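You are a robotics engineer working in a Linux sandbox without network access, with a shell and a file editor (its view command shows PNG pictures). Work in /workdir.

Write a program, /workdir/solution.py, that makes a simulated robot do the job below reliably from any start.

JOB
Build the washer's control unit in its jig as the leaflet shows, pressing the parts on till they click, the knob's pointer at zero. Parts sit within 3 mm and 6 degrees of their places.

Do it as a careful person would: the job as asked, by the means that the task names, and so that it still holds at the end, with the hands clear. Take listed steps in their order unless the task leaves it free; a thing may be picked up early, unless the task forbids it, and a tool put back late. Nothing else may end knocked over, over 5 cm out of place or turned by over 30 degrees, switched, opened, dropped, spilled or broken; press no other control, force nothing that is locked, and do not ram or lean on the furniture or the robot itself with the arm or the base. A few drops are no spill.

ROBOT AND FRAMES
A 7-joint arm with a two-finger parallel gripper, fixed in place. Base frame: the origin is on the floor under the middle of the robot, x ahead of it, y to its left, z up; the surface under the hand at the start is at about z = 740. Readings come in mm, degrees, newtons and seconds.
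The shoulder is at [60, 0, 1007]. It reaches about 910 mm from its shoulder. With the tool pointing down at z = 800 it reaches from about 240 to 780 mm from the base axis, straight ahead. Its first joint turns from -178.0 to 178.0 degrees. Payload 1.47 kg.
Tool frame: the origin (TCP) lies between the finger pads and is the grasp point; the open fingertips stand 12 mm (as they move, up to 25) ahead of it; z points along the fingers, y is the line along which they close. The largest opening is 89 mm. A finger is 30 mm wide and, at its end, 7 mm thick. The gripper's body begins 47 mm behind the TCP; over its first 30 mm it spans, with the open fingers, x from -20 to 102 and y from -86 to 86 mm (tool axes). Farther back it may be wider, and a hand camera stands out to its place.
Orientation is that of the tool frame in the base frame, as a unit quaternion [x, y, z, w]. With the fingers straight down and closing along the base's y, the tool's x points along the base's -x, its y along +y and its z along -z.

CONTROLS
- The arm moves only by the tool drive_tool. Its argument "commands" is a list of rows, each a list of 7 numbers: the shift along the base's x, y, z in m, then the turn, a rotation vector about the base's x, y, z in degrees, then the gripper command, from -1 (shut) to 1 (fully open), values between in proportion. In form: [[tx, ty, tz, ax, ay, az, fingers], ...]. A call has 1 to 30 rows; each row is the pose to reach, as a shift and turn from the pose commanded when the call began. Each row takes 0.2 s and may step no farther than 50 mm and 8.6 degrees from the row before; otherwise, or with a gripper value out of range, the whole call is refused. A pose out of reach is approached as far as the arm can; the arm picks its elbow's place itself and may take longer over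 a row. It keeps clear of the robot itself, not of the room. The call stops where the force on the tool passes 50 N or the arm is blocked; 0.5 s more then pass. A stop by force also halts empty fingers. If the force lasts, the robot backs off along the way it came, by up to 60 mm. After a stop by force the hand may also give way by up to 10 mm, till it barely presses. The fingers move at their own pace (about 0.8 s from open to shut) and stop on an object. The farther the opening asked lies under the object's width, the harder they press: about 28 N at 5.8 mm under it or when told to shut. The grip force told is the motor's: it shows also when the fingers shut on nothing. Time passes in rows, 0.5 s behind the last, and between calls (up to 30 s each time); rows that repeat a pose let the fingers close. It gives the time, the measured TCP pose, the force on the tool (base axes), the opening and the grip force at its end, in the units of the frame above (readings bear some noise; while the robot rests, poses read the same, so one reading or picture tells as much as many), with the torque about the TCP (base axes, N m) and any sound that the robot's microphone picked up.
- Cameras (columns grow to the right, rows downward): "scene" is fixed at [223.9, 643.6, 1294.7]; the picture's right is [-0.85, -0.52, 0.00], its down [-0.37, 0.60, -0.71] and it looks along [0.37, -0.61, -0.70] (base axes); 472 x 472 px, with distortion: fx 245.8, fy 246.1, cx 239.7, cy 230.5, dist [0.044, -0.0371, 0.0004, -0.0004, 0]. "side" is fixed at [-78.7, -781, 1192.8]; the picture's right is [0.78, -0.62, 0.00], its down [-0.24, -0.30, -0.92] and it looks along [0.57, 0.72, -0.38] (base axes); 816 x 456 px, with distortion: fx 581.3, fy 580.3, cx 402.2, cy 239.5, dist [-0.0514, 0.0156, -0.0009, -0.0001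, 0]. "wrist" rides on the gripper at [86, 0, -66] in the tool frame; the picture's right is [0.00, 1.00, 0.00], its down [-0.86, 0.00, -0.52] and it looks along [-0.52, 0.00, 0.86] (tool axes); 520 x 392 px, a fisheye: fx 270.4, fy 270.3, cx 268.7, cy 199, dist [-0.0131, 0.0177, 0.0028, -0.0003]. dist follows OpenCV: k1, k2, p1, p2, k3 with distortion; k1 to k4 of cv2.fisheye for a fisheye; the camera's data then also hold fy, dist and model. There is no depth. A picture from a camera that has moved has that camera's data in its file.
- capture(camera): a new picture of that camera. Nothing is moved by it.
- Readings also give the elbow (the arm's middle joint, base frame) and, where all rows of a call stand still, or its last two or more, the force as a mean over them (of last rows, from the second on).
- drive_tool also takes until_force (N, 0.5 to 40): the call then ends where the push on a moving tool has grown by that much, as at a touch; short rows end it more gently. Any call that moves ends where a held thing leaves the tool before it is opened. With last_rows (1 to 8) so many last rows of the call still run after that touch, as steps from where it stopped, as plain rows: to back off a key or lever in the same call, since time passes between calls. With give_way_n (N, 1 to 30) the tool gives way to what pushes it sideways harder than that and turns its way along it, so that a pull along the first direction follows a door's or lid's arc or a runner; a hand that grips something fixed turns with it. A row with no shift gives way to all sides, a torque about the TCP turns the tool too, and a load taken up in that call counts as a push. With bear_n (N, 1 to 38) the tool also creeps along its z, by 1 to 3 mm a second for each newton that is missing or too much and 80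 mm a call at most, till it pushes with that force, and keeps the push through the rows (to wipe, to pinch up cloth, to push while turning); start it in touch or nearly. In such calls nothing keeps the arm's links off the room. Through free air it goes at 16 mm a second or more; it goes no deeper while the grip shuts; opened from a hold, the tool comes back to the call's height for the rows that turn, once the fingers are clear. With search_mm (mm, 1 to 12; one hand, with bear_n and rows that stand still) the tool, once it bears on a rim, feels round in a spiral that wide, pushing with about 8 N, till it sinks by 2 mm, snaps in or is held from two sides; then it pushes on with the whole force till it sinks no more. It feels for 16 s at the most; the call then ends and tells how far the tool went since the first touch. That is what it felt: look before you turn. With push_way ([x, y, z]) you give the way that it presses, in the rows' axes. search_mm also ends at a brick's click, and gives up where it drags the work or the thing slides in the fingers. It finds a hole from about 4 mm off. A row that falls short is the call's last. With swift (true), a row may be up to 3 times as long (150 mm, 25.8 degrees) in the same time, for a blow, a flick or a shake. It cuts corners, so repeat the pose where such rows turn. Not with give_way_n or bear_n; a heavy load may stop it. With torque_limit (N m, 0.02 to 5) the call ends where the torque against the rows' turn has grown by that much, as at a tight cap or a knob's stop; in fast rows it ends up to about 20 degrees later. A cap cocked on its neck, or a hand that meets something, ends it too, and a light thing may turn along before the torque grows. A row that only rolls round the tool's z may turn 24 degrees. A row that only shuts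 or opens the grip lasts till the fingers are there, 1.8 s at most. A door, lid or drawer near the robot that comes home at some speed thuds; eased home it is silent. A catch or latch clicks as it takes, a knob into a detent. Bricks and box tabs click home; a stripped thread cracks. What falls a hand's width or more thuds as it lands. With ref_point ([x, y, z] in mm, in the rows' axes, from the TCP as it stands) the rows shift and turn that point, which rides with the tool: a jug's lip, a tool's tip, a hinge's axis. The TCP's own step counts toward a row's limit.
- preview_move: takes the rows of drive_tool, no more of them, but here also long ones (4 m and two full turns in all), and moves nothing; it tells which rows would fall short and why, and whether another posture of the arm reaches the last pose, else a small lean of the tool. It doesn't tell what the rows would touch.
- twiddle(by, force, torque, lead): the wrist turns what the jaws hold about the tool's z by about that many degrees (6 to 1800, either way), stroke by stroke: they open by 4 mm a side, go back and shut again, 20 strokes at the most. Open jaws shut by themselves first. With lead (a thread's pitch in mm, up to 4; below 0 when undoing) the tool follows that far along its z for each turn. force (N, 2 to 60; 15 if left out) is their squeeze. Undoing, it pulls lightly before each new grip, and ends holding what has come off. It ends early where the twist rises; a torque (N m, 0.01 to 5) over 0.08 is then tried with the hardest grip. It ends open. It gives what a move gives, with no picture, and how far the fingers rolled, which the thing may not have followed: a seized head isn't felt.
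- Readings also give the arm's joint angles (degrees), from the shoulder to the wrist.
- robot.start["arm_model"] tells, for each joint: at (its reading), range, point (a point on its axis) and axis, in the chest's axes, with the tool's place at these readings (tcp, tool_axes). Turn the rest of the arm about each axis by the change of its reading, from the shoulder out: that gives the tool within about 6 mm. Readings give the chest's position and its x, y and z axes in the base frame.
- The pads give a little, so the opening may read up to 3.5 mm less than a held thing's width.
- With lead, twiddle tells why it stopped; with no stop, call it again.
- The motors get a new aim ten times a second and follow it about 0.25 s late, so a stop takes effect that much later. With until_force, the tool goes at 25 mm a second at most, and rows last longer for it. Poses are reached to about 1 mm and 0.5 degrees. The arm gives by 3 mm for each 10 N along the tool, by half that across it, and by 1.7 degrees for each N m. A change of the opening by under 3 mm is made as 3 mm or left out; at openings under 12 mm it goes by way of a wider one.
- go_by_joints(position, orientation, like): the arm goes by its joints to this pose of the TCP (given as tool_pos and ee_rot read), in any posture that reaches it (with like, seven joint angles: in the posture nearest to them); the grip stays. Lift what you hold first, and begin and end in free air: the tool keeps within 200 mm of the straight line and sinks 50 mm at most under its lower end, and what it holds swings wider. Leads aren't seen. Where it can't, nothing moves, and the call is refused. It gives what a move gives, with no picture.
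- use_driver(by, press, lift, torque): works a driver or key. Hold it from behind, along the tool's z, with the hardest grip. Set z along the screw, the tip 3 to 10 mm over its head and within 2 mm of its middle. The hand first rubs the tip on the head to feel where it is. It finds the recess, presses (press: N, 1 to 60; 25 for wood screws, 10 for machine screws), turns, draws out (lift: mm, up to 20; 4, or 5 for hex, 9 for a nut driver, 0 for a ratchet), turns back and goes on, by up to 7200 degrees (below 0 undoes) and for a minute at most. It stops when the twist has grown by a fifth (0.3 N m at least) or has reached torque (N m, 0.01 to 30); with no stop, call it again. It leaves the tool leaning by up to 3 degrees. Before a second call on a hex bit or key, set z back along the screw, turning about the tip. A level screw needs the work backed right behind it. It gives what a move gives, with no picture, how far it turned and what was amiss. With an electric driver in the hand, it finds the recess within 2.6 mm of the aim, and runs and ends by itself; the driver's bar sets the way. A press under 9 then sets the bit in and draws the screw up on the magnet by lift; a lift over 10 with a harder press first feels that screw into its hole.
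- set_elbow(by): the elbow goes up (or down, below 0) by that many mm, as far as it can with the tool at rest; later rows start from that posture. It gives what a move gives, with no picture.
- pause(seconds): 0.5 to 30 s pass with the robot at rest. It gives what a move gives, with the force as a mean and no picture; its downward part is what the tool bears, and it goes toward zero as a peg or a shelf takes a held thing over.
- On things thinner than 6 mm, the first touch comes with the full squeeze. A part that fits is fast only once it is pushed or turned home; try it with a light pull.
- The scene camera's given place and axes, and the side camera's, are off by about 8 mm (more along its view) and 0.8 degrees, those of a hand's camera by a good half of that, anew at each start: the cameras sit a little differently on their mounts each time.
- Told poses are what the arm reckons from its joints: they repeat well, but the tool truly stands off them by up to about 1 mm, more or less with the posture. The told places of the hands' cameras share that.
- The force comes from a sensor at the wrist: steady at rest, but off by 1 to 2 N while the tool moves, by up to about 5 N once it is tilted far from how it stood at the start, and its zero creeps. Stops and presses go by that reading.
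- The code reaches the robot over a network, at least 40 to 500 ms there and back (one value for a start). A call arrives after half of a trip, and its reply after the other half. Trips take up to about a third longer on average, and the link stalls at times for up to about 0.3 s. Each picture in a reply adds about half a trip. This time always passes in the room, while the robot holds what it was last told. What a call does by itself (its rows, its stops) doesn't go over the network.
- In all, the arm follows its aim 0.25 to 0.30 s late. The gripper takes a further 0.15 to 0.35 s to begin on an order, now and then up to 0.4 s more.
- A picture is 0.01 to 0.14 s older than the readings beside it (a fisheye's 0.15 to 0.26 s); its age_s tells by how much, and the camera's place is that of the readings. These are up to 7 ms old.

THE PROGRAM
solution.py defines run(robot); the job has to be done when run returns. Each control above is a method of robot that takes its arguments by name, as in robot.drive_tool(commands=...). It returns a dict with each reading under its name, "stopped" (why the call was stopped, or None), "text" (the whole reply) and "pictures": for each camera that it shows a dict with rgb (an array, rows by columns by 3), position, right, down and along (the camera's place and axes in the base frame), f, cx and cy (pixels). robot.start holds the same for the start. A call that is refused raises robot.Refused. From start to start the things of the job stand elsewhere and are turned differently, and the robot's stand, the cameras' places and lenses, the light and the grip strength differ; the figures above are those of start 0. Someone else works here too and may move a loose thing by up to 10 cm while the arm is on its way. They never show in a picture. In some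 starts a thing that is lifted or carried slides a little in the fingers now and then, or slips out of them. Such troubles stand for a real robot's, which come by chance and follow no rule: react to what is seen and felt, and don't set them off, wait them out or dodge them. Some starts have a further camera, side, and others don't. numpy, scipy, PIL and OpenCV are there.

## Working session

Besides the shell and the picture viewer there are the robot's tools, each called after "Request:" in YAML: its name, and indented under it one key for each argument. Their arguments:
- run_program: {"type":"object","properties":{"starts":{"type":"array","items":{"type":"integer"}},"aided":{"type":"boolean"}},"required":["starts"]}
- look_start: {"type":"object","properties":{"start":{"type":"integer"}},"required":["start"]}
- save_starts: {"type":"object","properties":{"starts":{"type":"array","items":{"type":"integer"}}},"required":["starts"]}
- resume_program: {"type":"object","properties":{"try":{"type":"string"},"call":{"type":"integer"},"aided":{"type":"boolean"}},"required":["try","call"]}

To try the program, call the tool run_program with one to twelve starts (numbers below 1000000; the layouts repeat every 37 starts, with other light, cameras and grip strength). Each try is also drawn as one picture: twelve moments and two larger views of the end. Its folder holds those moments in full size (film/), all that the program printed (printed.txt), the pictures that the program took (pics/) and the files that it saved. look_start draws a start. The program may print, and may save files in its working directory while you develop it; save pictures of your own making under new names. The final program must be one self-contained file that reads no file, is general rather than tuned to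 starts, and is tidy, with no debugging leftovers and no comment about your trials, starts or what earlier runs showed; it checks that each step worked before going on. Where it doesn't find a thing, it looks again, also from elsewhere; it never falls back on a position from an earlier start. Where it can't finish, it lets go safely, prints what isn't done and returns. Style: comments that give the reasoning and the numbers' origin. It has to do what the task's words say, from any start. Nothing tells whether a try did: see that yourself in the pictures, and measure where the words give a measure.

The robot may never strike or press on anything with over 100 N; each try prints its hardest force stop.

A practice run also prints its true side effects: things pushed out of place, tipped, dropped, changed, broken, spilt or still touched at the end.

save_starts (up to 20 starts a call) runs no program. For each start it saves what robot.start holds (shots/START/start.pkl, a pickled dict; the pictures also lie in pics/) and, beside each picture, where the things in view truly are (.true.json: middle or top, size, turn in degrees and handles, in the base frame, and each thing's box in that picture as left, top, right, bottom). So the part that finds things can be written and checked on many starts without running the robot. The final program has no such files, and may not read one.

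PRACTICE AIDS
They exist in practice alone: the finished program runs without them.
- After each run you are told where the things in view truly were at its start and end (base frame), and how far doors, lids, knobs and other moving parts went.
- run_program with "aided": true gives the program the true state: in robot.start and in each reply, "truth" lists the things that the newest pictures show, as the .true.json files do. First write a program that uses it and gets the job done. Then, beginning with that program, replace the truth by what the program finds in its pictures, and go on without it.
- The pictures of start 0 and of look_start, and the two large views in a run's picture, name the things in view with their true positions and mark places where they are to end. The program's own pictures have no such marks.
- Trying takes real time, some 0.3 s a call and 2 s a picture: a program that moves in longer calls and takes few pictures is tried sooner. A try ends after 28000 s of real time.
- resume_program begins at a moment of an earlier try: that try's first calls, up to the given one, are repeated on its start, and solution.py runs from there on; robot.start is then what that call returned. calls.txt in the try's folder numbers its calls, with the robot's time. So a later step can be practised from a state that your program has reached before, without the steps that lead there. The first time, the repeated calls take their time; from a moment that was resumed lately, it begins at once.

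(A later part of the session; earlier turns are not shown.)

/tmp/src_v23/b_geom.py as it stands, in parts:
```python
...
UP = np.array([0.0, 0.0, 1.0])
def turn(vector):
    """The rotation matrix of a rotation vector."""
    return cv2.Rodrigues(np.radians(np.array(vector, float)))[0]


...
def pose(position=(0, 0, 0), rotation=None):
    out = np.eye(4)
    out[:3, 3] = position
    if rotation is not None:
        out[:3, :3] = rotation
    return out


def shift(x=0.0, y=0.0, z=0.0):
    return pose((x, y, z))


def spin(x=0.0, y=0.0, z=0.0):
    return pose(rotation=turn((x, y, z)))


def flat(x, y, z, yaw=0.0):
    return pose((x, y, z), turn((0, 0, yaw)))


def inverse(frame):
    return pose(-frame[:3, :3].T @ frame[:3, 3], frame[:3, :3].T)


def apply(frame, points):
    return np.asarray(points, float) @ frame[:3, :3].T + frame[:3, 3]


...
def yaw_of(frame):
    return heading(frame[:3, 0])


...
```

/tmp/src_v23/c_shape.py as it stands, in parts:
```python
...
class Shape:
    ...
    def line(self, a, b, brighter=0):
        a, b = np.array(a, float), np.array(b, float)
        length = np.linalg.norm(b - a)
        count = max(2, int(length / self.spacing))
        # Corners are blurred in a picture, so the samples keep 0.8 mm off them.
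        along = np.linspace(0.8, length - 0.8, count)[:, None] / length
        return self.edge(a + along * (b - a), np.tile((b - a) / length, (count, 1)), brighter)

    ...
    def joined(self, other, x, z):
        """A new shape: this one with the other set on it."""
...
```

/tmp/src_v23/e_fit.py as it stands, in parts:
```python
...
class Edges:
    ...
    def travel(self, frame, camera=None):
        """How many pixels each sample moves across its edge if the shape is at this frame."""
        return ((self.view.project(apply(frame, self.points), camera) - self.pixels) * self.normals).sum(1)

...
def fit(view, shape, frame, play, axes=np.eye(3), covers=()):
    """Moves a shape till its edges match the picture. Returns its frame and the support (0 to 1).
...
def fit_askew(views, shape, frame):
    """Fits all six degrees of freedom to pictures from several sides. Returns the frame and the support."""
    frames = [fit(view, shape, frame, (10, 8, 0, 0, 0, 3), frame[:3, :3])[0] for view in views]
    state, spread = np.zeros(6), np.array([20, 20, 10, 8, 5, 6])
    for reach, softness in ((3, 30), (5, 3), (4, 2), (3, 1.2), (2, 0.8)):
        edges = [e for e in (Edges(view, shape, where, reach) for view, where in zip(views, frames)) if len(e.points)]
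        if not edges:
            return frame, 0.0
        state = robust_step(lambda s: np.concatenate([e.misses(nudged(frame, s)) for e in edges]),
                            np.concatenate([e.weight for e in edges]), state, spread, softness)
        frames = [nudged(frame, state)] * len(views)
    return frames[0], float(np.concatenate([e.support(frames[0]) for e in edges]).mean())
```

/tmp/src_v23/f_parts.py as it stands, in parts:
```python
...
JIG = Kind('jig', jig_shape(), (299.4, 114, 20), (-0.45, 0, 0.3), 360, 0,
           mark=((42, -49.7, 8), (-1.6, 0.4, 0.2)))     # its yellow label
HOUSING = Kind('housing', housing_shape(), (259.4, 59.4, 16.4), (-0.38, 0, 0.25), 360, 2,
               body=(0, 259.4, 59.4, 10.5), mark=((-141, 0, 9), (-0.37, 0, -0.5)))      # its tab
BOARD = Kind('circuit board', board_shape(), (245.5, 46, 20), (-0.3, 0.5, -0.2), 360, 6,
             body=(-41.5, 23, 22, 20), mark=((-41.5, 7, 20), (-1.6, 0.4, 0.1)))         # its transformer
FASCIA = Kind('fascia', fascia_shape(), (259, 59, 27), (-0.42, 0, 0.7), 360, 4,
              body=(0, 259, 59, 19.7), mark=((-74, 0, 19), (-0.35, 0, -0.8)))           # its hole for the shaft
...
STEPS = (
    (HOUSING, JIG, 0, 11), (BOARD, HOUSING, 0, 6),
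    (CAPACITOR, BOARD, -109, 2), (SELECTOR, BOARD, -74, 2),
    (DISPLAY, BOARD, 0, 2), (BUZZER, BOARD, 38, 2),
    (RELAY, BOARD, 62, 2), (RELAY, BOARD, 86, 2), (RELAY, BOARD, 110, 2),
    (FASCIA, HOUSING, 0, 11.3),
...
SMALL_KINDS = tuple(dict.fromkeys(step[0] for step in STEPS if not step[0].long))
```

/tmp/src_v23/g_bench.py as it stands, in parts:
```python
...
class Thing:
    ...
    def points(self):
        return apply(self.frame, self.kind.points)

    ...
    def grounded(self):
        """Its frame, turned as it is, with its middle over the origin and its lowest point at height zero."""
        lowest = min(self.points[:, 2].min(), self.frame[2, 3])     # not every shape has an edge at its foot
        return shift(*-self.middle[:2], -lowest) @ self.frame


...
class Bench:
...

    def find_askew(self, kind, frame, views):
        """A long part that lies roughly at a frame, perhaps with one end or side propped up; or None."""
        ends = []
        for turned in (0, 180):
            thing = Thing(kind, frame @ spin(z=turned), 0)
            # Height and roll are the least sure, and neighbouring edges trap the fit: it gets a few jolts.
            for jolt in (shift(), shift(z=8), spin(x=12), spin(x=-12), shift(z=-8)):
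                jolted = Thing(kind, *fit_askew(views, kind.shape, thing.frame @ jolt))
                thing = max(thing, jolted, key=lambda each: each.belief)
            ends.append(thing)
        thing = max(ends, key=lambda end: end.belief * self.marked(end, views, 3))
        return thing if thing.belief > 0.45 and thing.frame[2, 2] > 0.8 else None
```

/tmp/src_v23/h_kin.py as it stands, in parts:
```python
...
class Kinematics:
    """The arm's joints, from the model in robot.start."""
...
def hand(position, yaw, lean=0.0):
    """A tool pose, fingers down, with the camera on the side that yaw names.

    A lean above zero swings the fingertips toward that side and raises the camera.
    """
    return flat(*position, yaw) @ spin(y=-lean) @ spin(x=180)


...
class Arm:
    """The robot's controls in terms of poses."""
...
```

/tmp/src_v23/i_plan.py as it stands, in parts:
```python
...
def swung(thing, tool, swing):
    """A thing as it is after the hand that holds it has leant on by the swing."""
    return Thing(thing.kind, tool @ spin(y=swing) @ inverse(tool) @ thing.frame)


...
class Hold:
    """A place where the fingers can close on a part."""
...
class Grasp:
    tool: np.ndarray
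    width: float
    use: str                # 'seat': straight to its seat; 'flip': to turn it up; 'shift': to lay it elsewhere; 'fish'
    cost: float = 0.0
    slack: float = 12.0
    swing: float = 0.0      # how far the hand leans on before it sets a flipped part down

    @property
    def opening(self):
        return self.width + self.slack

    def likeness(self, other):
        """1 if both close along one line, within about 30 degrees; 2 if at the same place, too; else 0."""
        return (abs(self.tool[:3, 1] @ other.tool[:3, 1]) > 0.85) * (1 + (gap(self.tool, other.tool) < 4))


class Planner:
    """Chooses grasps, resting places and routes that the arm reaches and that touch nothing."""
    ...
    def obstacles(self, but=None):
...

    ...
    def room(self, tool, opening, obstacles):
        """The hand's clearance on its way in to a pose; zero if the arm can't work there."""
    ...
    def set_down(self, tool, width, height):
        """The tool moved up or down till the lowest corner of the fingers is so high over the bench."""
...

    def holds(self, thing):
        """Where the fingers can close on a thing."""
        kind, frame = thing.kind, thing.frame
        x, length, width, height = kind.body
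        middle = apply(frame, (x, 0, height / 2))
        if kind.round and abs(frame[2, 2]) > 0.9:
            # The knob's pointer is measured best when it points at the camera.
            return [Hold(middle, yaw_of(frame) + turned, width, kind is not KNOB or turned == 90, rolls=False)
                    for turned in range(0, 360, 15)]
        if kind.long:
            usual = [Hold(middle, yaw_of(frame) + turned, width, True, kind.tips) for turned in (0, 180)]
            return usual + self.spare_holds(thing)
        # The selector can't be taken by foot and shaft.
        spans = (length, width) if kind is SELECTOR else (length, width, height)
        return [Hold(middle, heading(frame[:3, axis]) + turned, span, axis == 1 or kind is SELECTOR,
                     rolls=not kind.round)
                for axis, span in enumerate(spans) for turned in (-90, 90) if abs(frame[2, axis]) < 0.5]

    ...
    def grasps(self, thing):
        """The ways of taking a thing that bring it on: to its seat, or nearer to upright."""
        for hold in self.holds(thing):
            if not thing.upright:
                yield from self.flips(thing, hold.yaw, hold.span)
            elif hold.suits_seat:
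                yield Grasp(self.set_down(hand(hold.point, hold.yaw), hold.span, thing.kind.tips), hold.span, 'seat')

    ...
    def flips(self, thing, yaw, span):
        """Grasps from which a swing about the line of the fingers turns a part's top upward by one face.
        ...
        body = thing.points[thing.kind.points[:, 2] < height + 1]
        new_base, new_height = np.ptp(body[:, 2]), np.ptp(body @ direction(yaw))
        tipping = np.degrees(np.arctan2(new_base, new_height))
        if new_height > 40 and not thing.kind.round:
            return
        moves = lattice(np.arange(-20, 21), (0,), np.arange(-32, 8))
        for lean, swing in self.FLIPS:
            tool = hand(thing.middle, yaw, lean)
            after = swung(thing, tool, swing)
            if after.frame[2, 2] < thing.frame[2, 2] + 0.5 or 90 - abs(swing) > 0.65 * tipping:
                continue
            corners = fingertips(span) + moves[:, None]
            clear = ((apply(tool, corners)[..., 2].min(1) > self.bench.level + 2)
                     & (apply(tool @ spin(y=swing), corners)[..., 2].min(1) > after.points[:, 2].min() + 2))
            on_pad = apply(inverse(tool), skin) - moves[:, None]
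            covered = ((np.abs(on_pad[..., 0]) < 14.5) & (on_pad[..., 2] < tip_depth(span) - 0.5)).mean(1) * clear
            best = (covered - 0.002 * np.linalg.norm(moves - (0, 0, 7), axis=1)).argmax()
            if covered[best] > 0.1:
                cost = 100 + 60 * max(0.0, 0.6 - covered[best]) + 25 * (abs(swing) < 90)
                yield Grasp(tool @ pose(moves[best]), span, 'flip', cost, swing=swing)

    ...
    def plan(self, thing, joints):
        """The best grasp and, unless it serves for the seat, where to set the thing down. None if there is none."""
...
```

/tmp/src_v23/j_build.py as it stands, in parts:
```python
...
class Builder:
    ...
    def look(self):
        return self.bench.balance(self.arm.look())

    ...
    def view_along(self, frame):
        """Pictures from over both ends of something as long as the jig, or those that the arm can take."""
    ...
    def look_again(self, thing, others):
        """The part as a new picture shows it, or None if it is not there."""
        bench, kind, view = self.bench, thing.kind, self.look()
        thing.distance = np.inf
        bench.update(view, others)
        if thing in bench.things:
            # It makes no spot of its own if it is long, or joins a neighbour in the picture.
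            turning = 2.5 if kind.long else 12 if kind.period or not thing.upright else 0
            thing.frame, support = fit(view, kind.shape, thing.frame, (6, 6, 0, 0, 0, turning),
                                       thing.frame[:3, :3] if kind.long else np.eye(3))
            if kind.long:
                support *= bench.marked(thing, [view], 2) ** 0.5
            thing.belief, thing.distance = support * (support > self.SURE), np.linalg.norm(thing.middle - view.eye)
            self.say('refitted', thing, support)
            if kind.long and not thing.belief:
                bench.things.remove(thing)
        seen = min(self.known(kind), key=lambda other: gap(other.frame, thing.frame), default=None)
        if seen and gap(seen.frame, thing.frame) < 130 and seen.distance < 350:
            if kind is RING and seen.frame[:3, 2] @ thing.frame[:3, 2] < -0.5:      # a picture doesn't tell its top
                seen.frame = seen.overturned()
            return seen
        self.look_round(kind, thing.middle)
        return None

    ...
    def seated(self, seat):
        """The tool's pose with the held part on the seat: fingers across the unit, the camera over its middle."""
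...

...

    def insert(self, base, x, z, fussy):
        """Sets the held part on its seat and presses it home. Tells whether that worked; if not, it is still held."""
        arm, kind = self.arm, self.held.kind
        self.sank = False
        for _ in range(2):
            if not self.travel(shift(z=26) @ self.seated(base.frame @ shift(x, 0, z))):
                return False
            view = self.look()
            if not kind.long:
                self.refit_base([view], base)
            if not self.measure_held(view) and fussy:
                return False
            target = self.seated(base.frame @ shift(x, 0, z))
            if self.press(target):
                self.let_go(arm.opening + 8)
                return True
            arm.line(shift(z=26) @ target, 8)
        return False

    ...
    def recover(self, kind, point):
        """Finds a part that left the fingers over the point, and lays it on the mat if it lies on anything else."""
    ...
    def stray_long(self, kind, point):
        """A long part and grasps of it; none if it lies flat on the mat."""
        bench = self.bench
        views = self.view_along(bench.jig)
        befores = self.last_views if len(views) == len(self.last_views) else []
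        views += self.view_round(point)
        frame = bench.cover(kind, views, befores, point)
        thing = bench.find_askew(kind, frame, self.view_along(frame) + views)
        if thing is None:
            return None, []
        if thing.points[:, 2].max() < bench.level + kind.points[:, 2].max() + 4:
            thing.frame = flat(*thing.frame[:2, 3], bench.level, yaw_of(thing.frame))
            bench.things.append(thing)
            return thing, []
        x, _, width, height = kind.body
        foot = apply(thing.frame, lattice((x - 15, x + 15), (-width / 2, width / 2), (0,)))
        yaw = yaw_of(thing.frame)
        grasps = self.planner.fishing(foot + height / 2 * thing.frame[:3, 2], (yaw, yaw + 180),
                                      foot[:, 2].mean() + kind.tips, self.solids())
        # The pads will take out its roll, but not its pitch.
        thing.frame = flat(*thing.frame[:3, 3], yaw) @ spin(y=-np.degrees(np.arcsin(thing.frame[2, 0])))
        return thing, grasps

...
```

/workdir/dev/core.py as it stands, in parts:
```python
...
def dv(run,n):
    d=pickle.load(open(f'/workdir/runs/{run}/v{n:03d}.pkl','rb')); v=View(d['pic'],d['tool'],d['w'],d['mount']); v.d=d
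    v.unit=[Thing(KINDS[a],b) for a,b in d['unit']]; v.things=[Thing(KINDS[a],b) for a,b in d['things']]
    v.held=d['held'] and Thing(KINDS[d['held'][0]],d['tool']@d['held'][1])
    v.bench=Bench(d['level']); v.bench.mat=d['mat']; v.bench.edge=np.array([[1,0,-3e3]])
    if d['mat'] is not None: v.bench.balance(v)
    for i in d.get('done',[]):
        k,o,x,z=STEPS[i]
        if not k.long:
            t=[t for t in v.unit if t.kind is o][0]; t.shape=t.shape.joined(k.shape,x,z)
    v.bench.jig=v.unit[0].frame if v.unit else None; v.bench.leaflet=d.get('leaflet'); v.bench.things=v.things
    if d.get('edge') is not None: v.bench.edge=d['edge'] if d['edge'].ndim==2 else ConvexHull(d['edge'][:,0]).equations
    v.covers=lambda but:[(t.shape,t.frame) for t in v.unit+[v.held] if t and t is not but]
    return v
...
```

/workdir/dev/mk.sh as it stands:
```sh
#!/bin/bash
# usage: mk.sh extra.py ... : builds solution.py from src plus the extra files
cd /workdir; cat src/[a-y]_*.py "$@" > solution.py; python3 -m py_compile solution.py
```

```bash
cd /workdir && python3 - <<'E'
import re
def sub(f,a,b):
    t=open(f).read(); assert t.count(a)==1,(f,a,t.count(a)); open(f,'w').write(t.replace(a,b))
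sub('src/e_fit.py','''    frames = [fit(view, shape, frame, (10, 8, 0, 0, 0, 3), frame[:3, :3])[0] for view in views]
''','''    frames = [fit(view, shape, frame, (10, 8, 0, 0, 0, 3), turn(yaw_of(frame) * UP))[0] for view in views]
''')
sub('src/g_bench.py','''    def find_askew(self, kind, frame, views):
        """A long part that lies roughly at a frame, perhaps with one end or side propped up; or None."""
        ends = []
        for turned in (0, 180):
''','''    def find_askew(self, kind, frames, views):
        """A long part that lies roughly at one of the frames, perhaps with an end or side propped up; or None."""
        ends = []
        for frame, turned in product(frames, (0, 180)):
''')
sub('src/g_bench.py','''        return thing if thing.belief > 0.45 and thing.frame[2, 2] > 0.8 else None
''','''        # The fingers can take it if it lies nearly flat, or stands on its side.
        return thing if thing.belief > 0.45 and (thing.frame[2, 2] > 0.8 or abs(thing.frame[2, 2]) < 0.2) else None
''')
sub('src/i_plan.py','''    """A thing as it is after the hand that holds it has leant on by the swing."""
    return Thing(thing.kind, tool @ spin(y=swing) @ inverse(tool) @ thing.frame)
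''','''    """A thing as it is after the hand that holds it has turned by the swing, a rotation vector in its own axes."""
    return Thing(thing.kind, tool @ spin(*swing) @ inverse(tool) @ thing.frame)
''')
sub('src/i_plan.py','''    swing: float = 0.0      # how far the hand leans on before it sets a flipped part down
''','''    swing: tuple = (0, 0, 0)    # how the hand turns before it sets a flipped part down
''')
sub('src/i_plan.py','''        if kind.long:
            usual = [''','''        if kind.long and not thing.upright:     # 15 mm down its faces, short of the fascia's rims and pegs
            span = height if kind is FASCIA else kind.size[2]
            tips = thing.points[:, 2].max() - self.bench.level - 15
            return [Hold(apply(frame, span / 2 * UP), yaw_of(frame) + turned, span, False, tips, rolls=False)
                    for turned in (0, 180)]
        if kind.long:
            usual = [''')
sub('src/i_plan.py','''            if not thing.upright:
                yield from self.flips(thing, hold.yaw, hold.span)
''','''            if thing.kind.long and not thing.upright:
                # On its side it stands a lean of 19 degrees at most; let go at 40, it falls onto its foot.
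                tool = self.set_down(hand(hold.point, hold.yaw), hold.span, hold.tips)
                roll = -40 * np.sign(thing.frame[:3, 2] @ tool[:3, 1])
                yield Grasp(tool, hold.span, 'flip', 100, swing=(roll, 0, 0))
            elif not thing.upright:
                yield from self.flips(thing, hold.yaw, hold.span)
''')
sub('src/i_plan.py','after = swung(thing, tool, swing)','after = swung(thing, tool, (0, swing, 0))')
sub('src/i_plan.py',"'flip', cost, swing=swing)","'flip', cost, swing=(0, swing, 0))")
sub('src/j_build.py','''                                       thing.frame[:3, :3] if kind.long else np.eye(3))
            if kind.long:
''','''                                       turn(kind.long * yaw_of(thing.frame) * UP))
            if kind.long and thing.upright:
''')
sub('src/j_build.py','''        """A long part and grasps of it; none if it lies flat on the mat."""
''','''        """A long part and grasps of it; none if it lies flat on the mat or stands on its side."""
''')
sub('src/j_build.py','''        thing = bench.find_askew(kind, frame, self.view_along(frame) + views)
        if thing is None:
            return None, []
        if thing.points[:, 2].max() < bench.level + kind.points[:, 2].max() + 4:
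            thing.frame = flat(*thing.frame[:2, 3], bench.level, yaw_of(thing.frame))
            bench.things.append(thing)
            return thing, []
''','''        views += self.view_along(frame)
        thing = bench.find_askew(kind, [frame], views)
        if thing is None and kind is not BOARD:     # the board is too thin to stand on its side
            place = flat(*frame[:2, 3], bench.level, yaw_of(frame))
            sides = [place @ Thing(kind, spin(x=roll)).grounded() for roll in (-90, 90)]
            # Pictures from across it tell its top from its foot.
            thing = bench.find_askew(kind, sides, views + self.view_along(place @ spin(z=90)))
        if thing is None:
            return None, []
        lies_flat = thing.points[:, 2].max() < bench.level + kind.points[:, 2].max() + 4
        if lies_flat:
            thing.frame = flat(*thing.frame[:2, 3], bench.level, yaw_of(thing.frame))
        if lies_flat or thing.frame[2, 2] < 0.5:
            bench.things.append(thing)
            return thing, []
''')
sub('src/j_build.py','''    def insert(self, base, x, z, fussy):
        """Sets the held part on its seat and presses it home. Tells whether that worked; if not, it is still held."""
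        arm, kind = self.arm, self.held.kind
        self.sank = False
        for _ in range(2):
            if not self.travel(shift(z=26) @ self.seated(base.frame @ shift(x, 0, z))):
                return False
            view = self.look()
''','''    def bring(self, tool):
        """Carries the held part to a pose over the unit. Tells whether it got there.

        A small part is not carried high over the work, from where it would bounce off the
        bench if it fell: it comes down beside the jig, if there is room, and in from the side.
        """
        across = self.bench.jig[:3, 1]
        beside = pose(100 * np.sign((self.arm.tool - tool)[:3, 3] @ across) * across) @ tool
        if self.held.kind.long or self.planner.room(beside, self.arm.opening, self.planner.obstacles()) < 6:
            return self.travel(tool)
        return self.travel(beside) and self.arm.line(tool)

    def insert(self, base, x, z, fussy):
        """Sets the held part on its seat and presses it home. Tells whether that worked; if not, it is still held."""
        arm, kind = self.arm, self.held.kind
        self.sank = False
        if not self.bring(shift(z=26) @ self.seated(base.frame @ shift(x, 0, z))):
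            return False
        for _ in range(2):
            view = self.look()
''')
E
dev/mk.sh dev/debug.py; sed -n 418,426p runs/026_start100/calls.txt
```

```text
418 675.4 s drive_tool
419 677.5 s drive_tool
420 677.7 s capture
421 679.6 s drive_tool
422 683.4 s go_by_joints
423 684.8 s drive_tool
424 686.7 s go_by_joints
425 689.1 s drive_tool
426 689.3 s capture
```

```bash
cd /workdir && ls dev; grep -l -i resume dev/* 2>/dev/null; cat dev/ev.py
```

```text
ba.py
collect.py
core.py
debug.py
dims.py
ends.py
ev.py
exp.py
exp2.py
exp3.py
kin0.py
lib0.py
lib1.py
meas.py
mk.sh
mos.py
rec.sh
seg.py
story.sh
t1.py
t2.py
t3.py
t4.py
t_bench.py
t_bias.py
t_cover.py
t_data.py
t_drops.py
t_final.py
t_fish.py
t_fit.py
t_foreign.py
t_held.py
t_hover.py
t_hover2.py
t_leaf.py
t_leaf2.py
t_long.py
t_mount.py
t_mover.py
t_plan.py
t_planall.py
t_rec.py
t_rigid.py
t_shadow.py
t_small.py
t_stock.py
t_tight.py
tidy.py
"""Prints the unusual lines of logs."""
import sys,re,glob
import numpy as np
for run in sorted(sum((glob.glob(f'/workdir/runs/{a}') for a in sys.argv[1:]),[])):
    L=open(run+'/log.txt').read().splitlines(); print('##',run.split('/')[-1],L[-1][:60]); part=''; last=None; n=0
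    for l in L:
        show=False
        if '=====' in l: part=l.split('===== ')[1]; continue
        if any(k in l for k in ('!!','DROP','looked round','descent','search','SLID','NOTE')): show=True
        if 'truth in tool' in l:
            v=np.array(re.search(r'\[(.*?)\]',l).group(1).split(),float); show=np.abs(v).max()>1.6
        if ' seen ' in l and 'None' in l.split('>')[0]: show=True
        if ' refitted ' in l and float(re.search(r'b=([\d.]+)',l).group(1))<.5: show=True
        if ' base ' in l and max(map(float,re.findall(r'([0-9.]+)\)',l) or [0]))<.45: show=True
        if ' touch ' in l:
            v=np.array(re.search(r'\[(.*?)\]',l).group(1).split(),float); show=v[2]>(11 if 'knob' in part else 7 if 'housing' in part else 3.6)
        if ' stock ' in l and int(l.split()[4])!=18 and not part: print('   stock',l.split()[4])
        if show:
            n+=1
            if n<9: print('  ',part[:9],'|',re.sub(r'\s+',' ',l)[:150])
```

```bash
cd /workdir && cat > dev/mkresume.py <<'E'
"""mkresume.py RUN VIEW X Y Z NSTEPS : writes dev/exp_resume.py, which restores a builder after a drop."""
import sys,pickle,numpy as np
run,n=sys.argv[1],int(sys.argv[2]); p=list(map(float,sys.argv[3:6])); steps=int(sys.argv[6])
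d=pickle.load(open(f'/workdir/runs/{run}/v{n:03d}.pkl','rb'))
L=lambda a:np.asarray(a).round(6).tolist()
open('/workdir/dev/exp_resume.py','w').write(f'''

def _survey(self):
    K = {{k.name: k for k in SMALL_KINDS + (HOUSING, BOARD, FASCIA, JIG)}}; b = self.bench
    self.arm.mount = np.array({L(d['mount'])}); b.level = {d['level']}; b.mat = np.float32({L(d['mat'])})
    b.edge = np.array({L(d['edge'])}); b.leaflet = np.array({L(d['leaflet'])})
    self.unit = {{K[a]: Thing(K[a], np.array(f)) for a, f in {[(a,L(f)) for a,f in d['unit']]}}}; b.jig = self.unit[JIG].frame
    b.things = [Thing(K[a], np.array(f), 0.6, 400) for a, f in {[(a,L(f)) for a,f in d['things'] if a!=d['held'][0] or 'cap' in a or 'relay' in a]}]
    for i in {d['done']}:
        k, o, x, z = STEPS[i]
        if not k.long: self.unit[o].shape = self.unit[o].shape.joined(k.shape, x, z)
    self.recover(K[{d['held'][0]!r}], np.array({p}))
Builder.survey = _survey
_b2 = Builder.build
def _b3(self, step):
    if {len(d['done'])} <= STEPS.index(step) < {len(d['done'])+steps}: _b2(self, step)
Builder.build = _b3
_ai = Arm.__init__
def _ai2(self, robot):
    robot.start.setdefault('pictures', {{}}).setdefault('wrist', dict(right=[1,0,0], down=[0,1,0], along=[0,0,1], position=[0,0,0])) 
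    _ai(self, robot)
Arm.__init__ = _ai2
''')
E
python3 dev/mkresume.py 026_start100 92 165.65 619.12 877.44 3 && dev/mk.sh dev/debug.py dev/exp_resume.py && echo ok
```

```text
ok
```

Request:
resume_program:
  try: "026_start100"
  call: 422
  aided: true

```text
start 100: the program ran to its end; ended at 983 s after 174 calls; force stops 0; side effects: none; picture: runs/027_start100/film.png
truly, at the start (base frame, mm): unit housing middle [-14.0, 626.0, 748.0], turned -35.0 degrees; circuit board middle [84.0, 716.0, 750.0], turned 132.0 degrees; purple capacitor middle [149.0, 436.0, 749.0], turned 178.0 degrees; selector switch middle [754.0, 147.0, 751.0], turned -120.0 degrees; display module middle [324.0, 262.0, 748.0], turned 27.0 degrees; buzzer middle [609.0, 78.0, 748.0], turned 5.0 degrees; relay middle [516.0, 235.0, 748.0], turned 127.0 degrees; relay middle [441.0, 287.0, 748.0], turned 27.0 degrees; relay middle [260.0, 310.0, 748.0], turned 63.0 degrees; fascia middle [299.0, 679.0, 753.0], turned -28.0 degrees; display bezel middle [492.0, 119.0, 744.0], turned -88.0 degrees; dial ring middle [510.0, 553.0, 744.0], turned 35.0 degrees; programme knob middle [564.0, 476.0, 752.0], turned 71.0 degrees; red button cap middle [602.0, 221.0, 746.0], turned -94.0 degrees; grey button cap middle [467.0, 476.0, 746.0], turned -35.0 degrees; grey button cap middle [318.0, 194.0, 746.0], turned -67.0 degrees
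truly, at the end (base frame, mm): unit housing middle [322.0, 464.0, 759.0], turned -45.0 degrees; circuit board middle [328.0, 457.0, 767.0], turned -45.0 degrees; purple capacitor middle [251.0, 534.0, 768.0], turned 43.0 degrees; selector switch middle [276.0, 510.0, 777.0], turned 45.0 degrees; display module middle [328.0, 457.0, 768.0], turned 135.0 degrees; buzzer middle [355.0, 431.0, 767.0], turned 141.0 degrees; relay middle [406.0, 380.0, 768.0], turned 135.0 degrees; relay middle [389.0, 397.0, 768.0], turned 135.0 degrees; relay middle [372.0, 414.0, 768.0], turned 135.0 degrees; fascia middle [329.0, 457.0, 776.0], turned -45.0 degrees; display bezel middle [329.0, 457.0, 787.0], turned -45.0 degrees; dial ring middle [277.0, 509.0, 787.0], turned 33.0 degrees; programme knob middle [564.0, 476.0, 752.0], turned 71.0 degrees; red button cap middle [602.0, 221.0, 746.0], turned -94.0 degrees; grey button cap middle [467.0, 476.0, 746.0], turned -35.0 degrees; grey button cap middle [318.0, 194.0, 746.0], turned -67.0 degrees
```

```bash
cd /workdir && cut -c1-190 runs/027_start100/log.txt | head -60
```

```text
 727.0 c25 v7 stray <fascia [186.  591.4] 109 LYING b=0.83> () [ -0.     1.     0.01 769.4 ]
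 727.0 c25 v7 ===== fascia 0
 738.4 c28 v8 refitted <fascia [185.8 591.6] 109 LYING b=0.80> 0.80
 738.4 c28 v8 seen fascia <fascia [185.8 591.6] 109 LYING b=0.80> (<flip yaw -161 lean 0/0> ([[ 90.8 535.3 762.5]] [[ 97.6 538.6 740.1]]))
 744.3 c31 v8 gripped 20.00 19.70 27.50 [0.05 0.15 0.22]
 744.3 c32 v8    truth in tool fascia [ 0.43  0.4  -0.53] 0.11 90
 744.3 c32 v9 held [ 0.09 -0.08 -1.83] [-0.   -0.17 -0.01] 0.96
 757.1 c37 v9 laid [0.41 0.64 0.59] (-1.00 -0.90 0.20) 19.50
 765.8 c43 v10 refitted <fascia [ 92.5 536.9] 116 b=0.00> 0.19
 773.1 c49 v12 looked round (<fascia [ 84.7 532.6] 116 b=0.73>)
 773.1 c49 v12 seen fascia None None
 777.7 c52 v13 refitted <fascia [ 84.7 532.7] 116 b=0.72> 0.72
 777.7 c52 v13 seen fascia <fascia [ 84.7 532.7] 116 b=0.72> (<seat yaw -64 lean 0/0> None)
 784.2 c55 v13 gripped 59.30 59 27.50 [ 0.03  0.27 -0.63]
 784.2 c56 v13    truth in tool fascia [ 0.18  0.2  -0.59] 0.01 0
 784.2 c56 v14 held [-0.17 -0.2  -0.64] [ 0.    0.07 -0.04] 0.94
 791.3 c60 v14    truth in tool fascia [-0.26 -0.45 -0.39] 0.28 0
 791.3 c60 v15 held [-0.06 -0.13 -0.69] [ 0.    0.23 -0.08] 0.93
 795.4 c62 v15 touch [-0.74 -0.74  1.1 ] [ 0.    0.   -0.12] (0.00 -0.60 0.60) False 59.30
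 797.1 c63 v15 light [-0.82 -1.37  0.9 ] [ 0.11 -0.04 -0.22] (0.30 -1.40 12.00) False 59.30
 798.9 c64 v15 press [-0.18 -1.17 -0.3 ] [ 0.27 -0.24 -0.22] (-0.60 -0.30 23.10) True 59.30
 800.0 c65 v15 unloaded [-0.04 -0.88 -0.3 ] [ 0.27 -0.24 -0.22] (-0.50 -1.80 1.40) True 58.80
 812.1 c74 v17 base fascia ([-0.41  0.8 ] -0.09 0.84) ([-0.87  0.61] -0.01 0.84)
 812.1 c74 v17 ===== dial ring -74
 817.6 c77 v18 seen dial ring <dial ring [510.3 552.7] 0 b=0.85> (<shift yaw -135 lean 10/0> ([[447.8 533.9 739.9]] [[447.8 533.9 739.9]]))
 825.2 c80 v18 gripped 43.20 43.50 27.30 [-0.32 -0.17 -0.16]
 833.8 c84 v18 laid [ 0.26  0.61 -0.1 ] (-0.20 -0.90 0.60) 43.20
 840.7 c90 v19 seen dial ring <dial ring [448.5 534.5] 0 b=0.80> (<seat yaw -180 lean 0/0> None)
 844.7 c93 v20 seen dial ring <dial ring [448.2 534.7] 0 b=0.78> (<seat yaw -180 lean 0/0> None)
 851.5 c96 v20 gripped 42.90 43.50 27.40 [-0.09  0.08 -0.25]
 858.5 c101 v20    truth in tool dial ring [ 0.16  0.02 -3.08] -0.23 0
 858.5 c101 v21 base fascia ([-0.52  0.72] -0.01 0.76)
 858.5 c101 v21 held [-4.19  0.75 -0.  ] [0. 0. 0.] 0.42
 858.5 c101 v21 SLID? [-4.19  0.   -0.  ] 0.42
 869.9 c105 v21 laid [ 0.14  0.23 -2.2 ] (0.30 -0.70 0.20) 42.40
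 883.5 c114 v23 base fascia ([-0.5  0.6] -0.10 0.85) ([-0.66  0.3 ] -0.12 0.85)
 897.2 c124 v27 examined 3 <dial ring [131.3 504.9] 0 b=0.74>
 903.5 c127 v28 seen dial ring <dial ring [131.3 505.2] 0 b=0.80> (<seat yaw -90 lean 0/0> None)
 910.6 c130 v28 gripped 43.70 43.50 27.50 [ 0.48 -0.07 -0.15]
 919.0 c135 v28    truth in tool dial ring [ 0.31 -0.51 -0.29] 0.03 0
 919.0 c135 v29 base fascia ([-0.89  0.56] -0.16 0.80)
 919.0 c135 v29 held [-0.29 -0.13 -0.  ] [ 0. -0.  0.] 0.71
 923.0 c137 v29 touch [ 0.05 -0.11  1.1 ] [-0.04 -0.11  0.17] (-0.20 -0.80 1.00) False 43.20
 924.7 c138 v29 light [-0.16 -0.03  0.8 ] [ 0.32 -0.13  0.21] (-0.60 -1.90 11.80) False 43.20
 926.5 c139 v29 press [-0.65  0.32 -2.3 ] [ 0.21 -0.09 -0.05] (-1.30 -4.00 25.80) True 42.90
 927.6 c140 v29 unloaded [-0.44  0.53 -2.2 ] [ 0.11 -0.04 -0.05] (-0.50 -1.50 1.10) True 42.90
 939.9 c149 v31 base fascia ([-0.49  0.73] -0.06 0.83) ([-0.96  0.78] -0.05 0.71)
 939.9 c149 v31 inspected ([0.1  0.17] 0.00 0.68) ([-0.03 -0.42] 0.00 0.62)
 939.9 c149 v31 ===== display bezel 0
 945.5 c152 v32 seen display bezel <display bezel [492.4 119.4] 92 b=0.65> (<seat yaw -88 lean 0/0> None)
 952.1 c155 v32 gripped 28.10 27.70 28.00 [ 0.18  0.14 -0.28]
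 960.7 c160 v32    truth in tool display bezel [-0.09  0.18 -0.64] -0.82 0
 960.7 c160 v33 base fascia ([-0.33  0.48] -0.18 0.76)
 960.7 c160 v33 held [-0.44 -0.08  0.  ] [-0.    0.    0.61] 0.79
 964.7 c162 v33 touch [ 0.23 -0.52  1.2 ] [ 0.11 -0.04 -0.07] (-0.20 -0.40 0.80) False 28.10
 966.5 c163 v33 light [0.24 0.19 0.9 ] [-0.47  0.07 -0.22] (-0.90 0.30 11.40) False 28.10
 968.2 c164 v33 press [ 0.09 -0.09 -0.3 ] [-0.51 -0.04 -0.12] (-1.10 -0.70 24.80) True 28.10
 969.4 c165 v33 unloaded [-0.05 -0.66 -0.2 ] [-0.34 -0.23 -0.22] (-1.00 -1.50 1.40) True 28.10
 982.3 c174 v35 base fascia ([-1.05  1.04] -0.14 0.78) ([-1.03  0.74] -0.05 0.67)
 982.3 c174 v35 inspected ([0.02 0.1 ] -0.34 0.66) ([ 0.03 -0.04] 0.07 0.59)
```

```bash
cd /workdir && cat > tmp/a.py <<'E'
exec(open('/workdir/dev/core.py').read())
v=dv('026_start100',92); b=v.bench
kin=Kinematics(pickle.load(open('/workdir/shots/0/start.pkl','rb'))); pl=Planner(kin,b)
for kind in (HOUSING,FASCIA):
  for roll in (-90,90):
    for xy in ((186,591.4,109),(150,760,20),(700,100,60)):
        t=Thing(kind,flat(xy[0],xy[1],b.level,xy[2])@Thing(kind,spin(x=roll)).grounded()); t0=time.time()
        p=pl.plan(t,np.zeros(7)); print(kind.name,roll,xy,p and (p[0].use,p[0].swing,p[0].width,p[1][1][2].round(2)),round(time.time()-t0,1))
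E
timeout 200 python3 tmp/a.py; dev/mk.sh dev/debug.py
```

```text
housing -90 (186, 591.4, 109) ('flip', (np.float64(40.0), 0, 0), 16.4, array([  0.  ,   0.  ,   1.  , 739.92])) 0.0
housing -90 (150, 760, 20) ('shift', (0, 0, 0), 16.4, array([  0.  ,  -1.  ,   0.  , 769.62])) 0.3
housing -90 (700, 100, 60) ('flip', (np.float64(40.0), 0, 0), 16.4, array([ -0.  ,   0.  ,   1.  , 739.92])) 0.0
housing 90 (186, 591.4, 109) ('flip', (np.float64(-40.0), 0, 0), 16.4, array([ -0.  ,   0.  ,   1.  , 739.92])) 0.1
housing 90 (150, 760, 20) ('shift', (0, 0, 0), 16.4, array([  0.  ,   1.  ,   0.  , 769.62])) 0.2
housing 90 (700, 100, 60) ('flip', (np.float64(-40.0), 0, 0), 16.4, array([  0.  ,   0.  ,   1.  , 739.92])) 0.1
fascia -90 (186, 591.4, 109) ('flip', (np.float64(40.0), 0, 0), 19.7, array([  0.  ,   0.  ,   1.  , 739.92])) 0.0
fascia -90 (150, 760, 20) ('shift', (0, 0, 0), 19.7, array([  0.  ,  -1.  ,   0.  , 769.42])) 0.2
fascia -90 (700, 100, 60) ('flip', (np.float64(40.0), 0, 0), 19.7, array([ -0.  ,   0.  ,   1.  , 739.92])) 0.0
fascia 90 (186, 591.4, 109) ('flip', (np.float64(-40.0), 0, 0), 19.7, array([ -0.  ,   0.  ,   1.  , 739.92])) 0.1
fascia 90 (150, 760, 20) ('shift', (0, 0, 0), 19.7, array([  0.  ,   1.  ,   0.  , 769.42])) 0.2
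fascia 90 (700, 100, 60) ('flip', (np.float64(-40.0), 0, 0), 19.7, array([  0.  ,   0.  ,   1.  , 739.92])) 0.1
```

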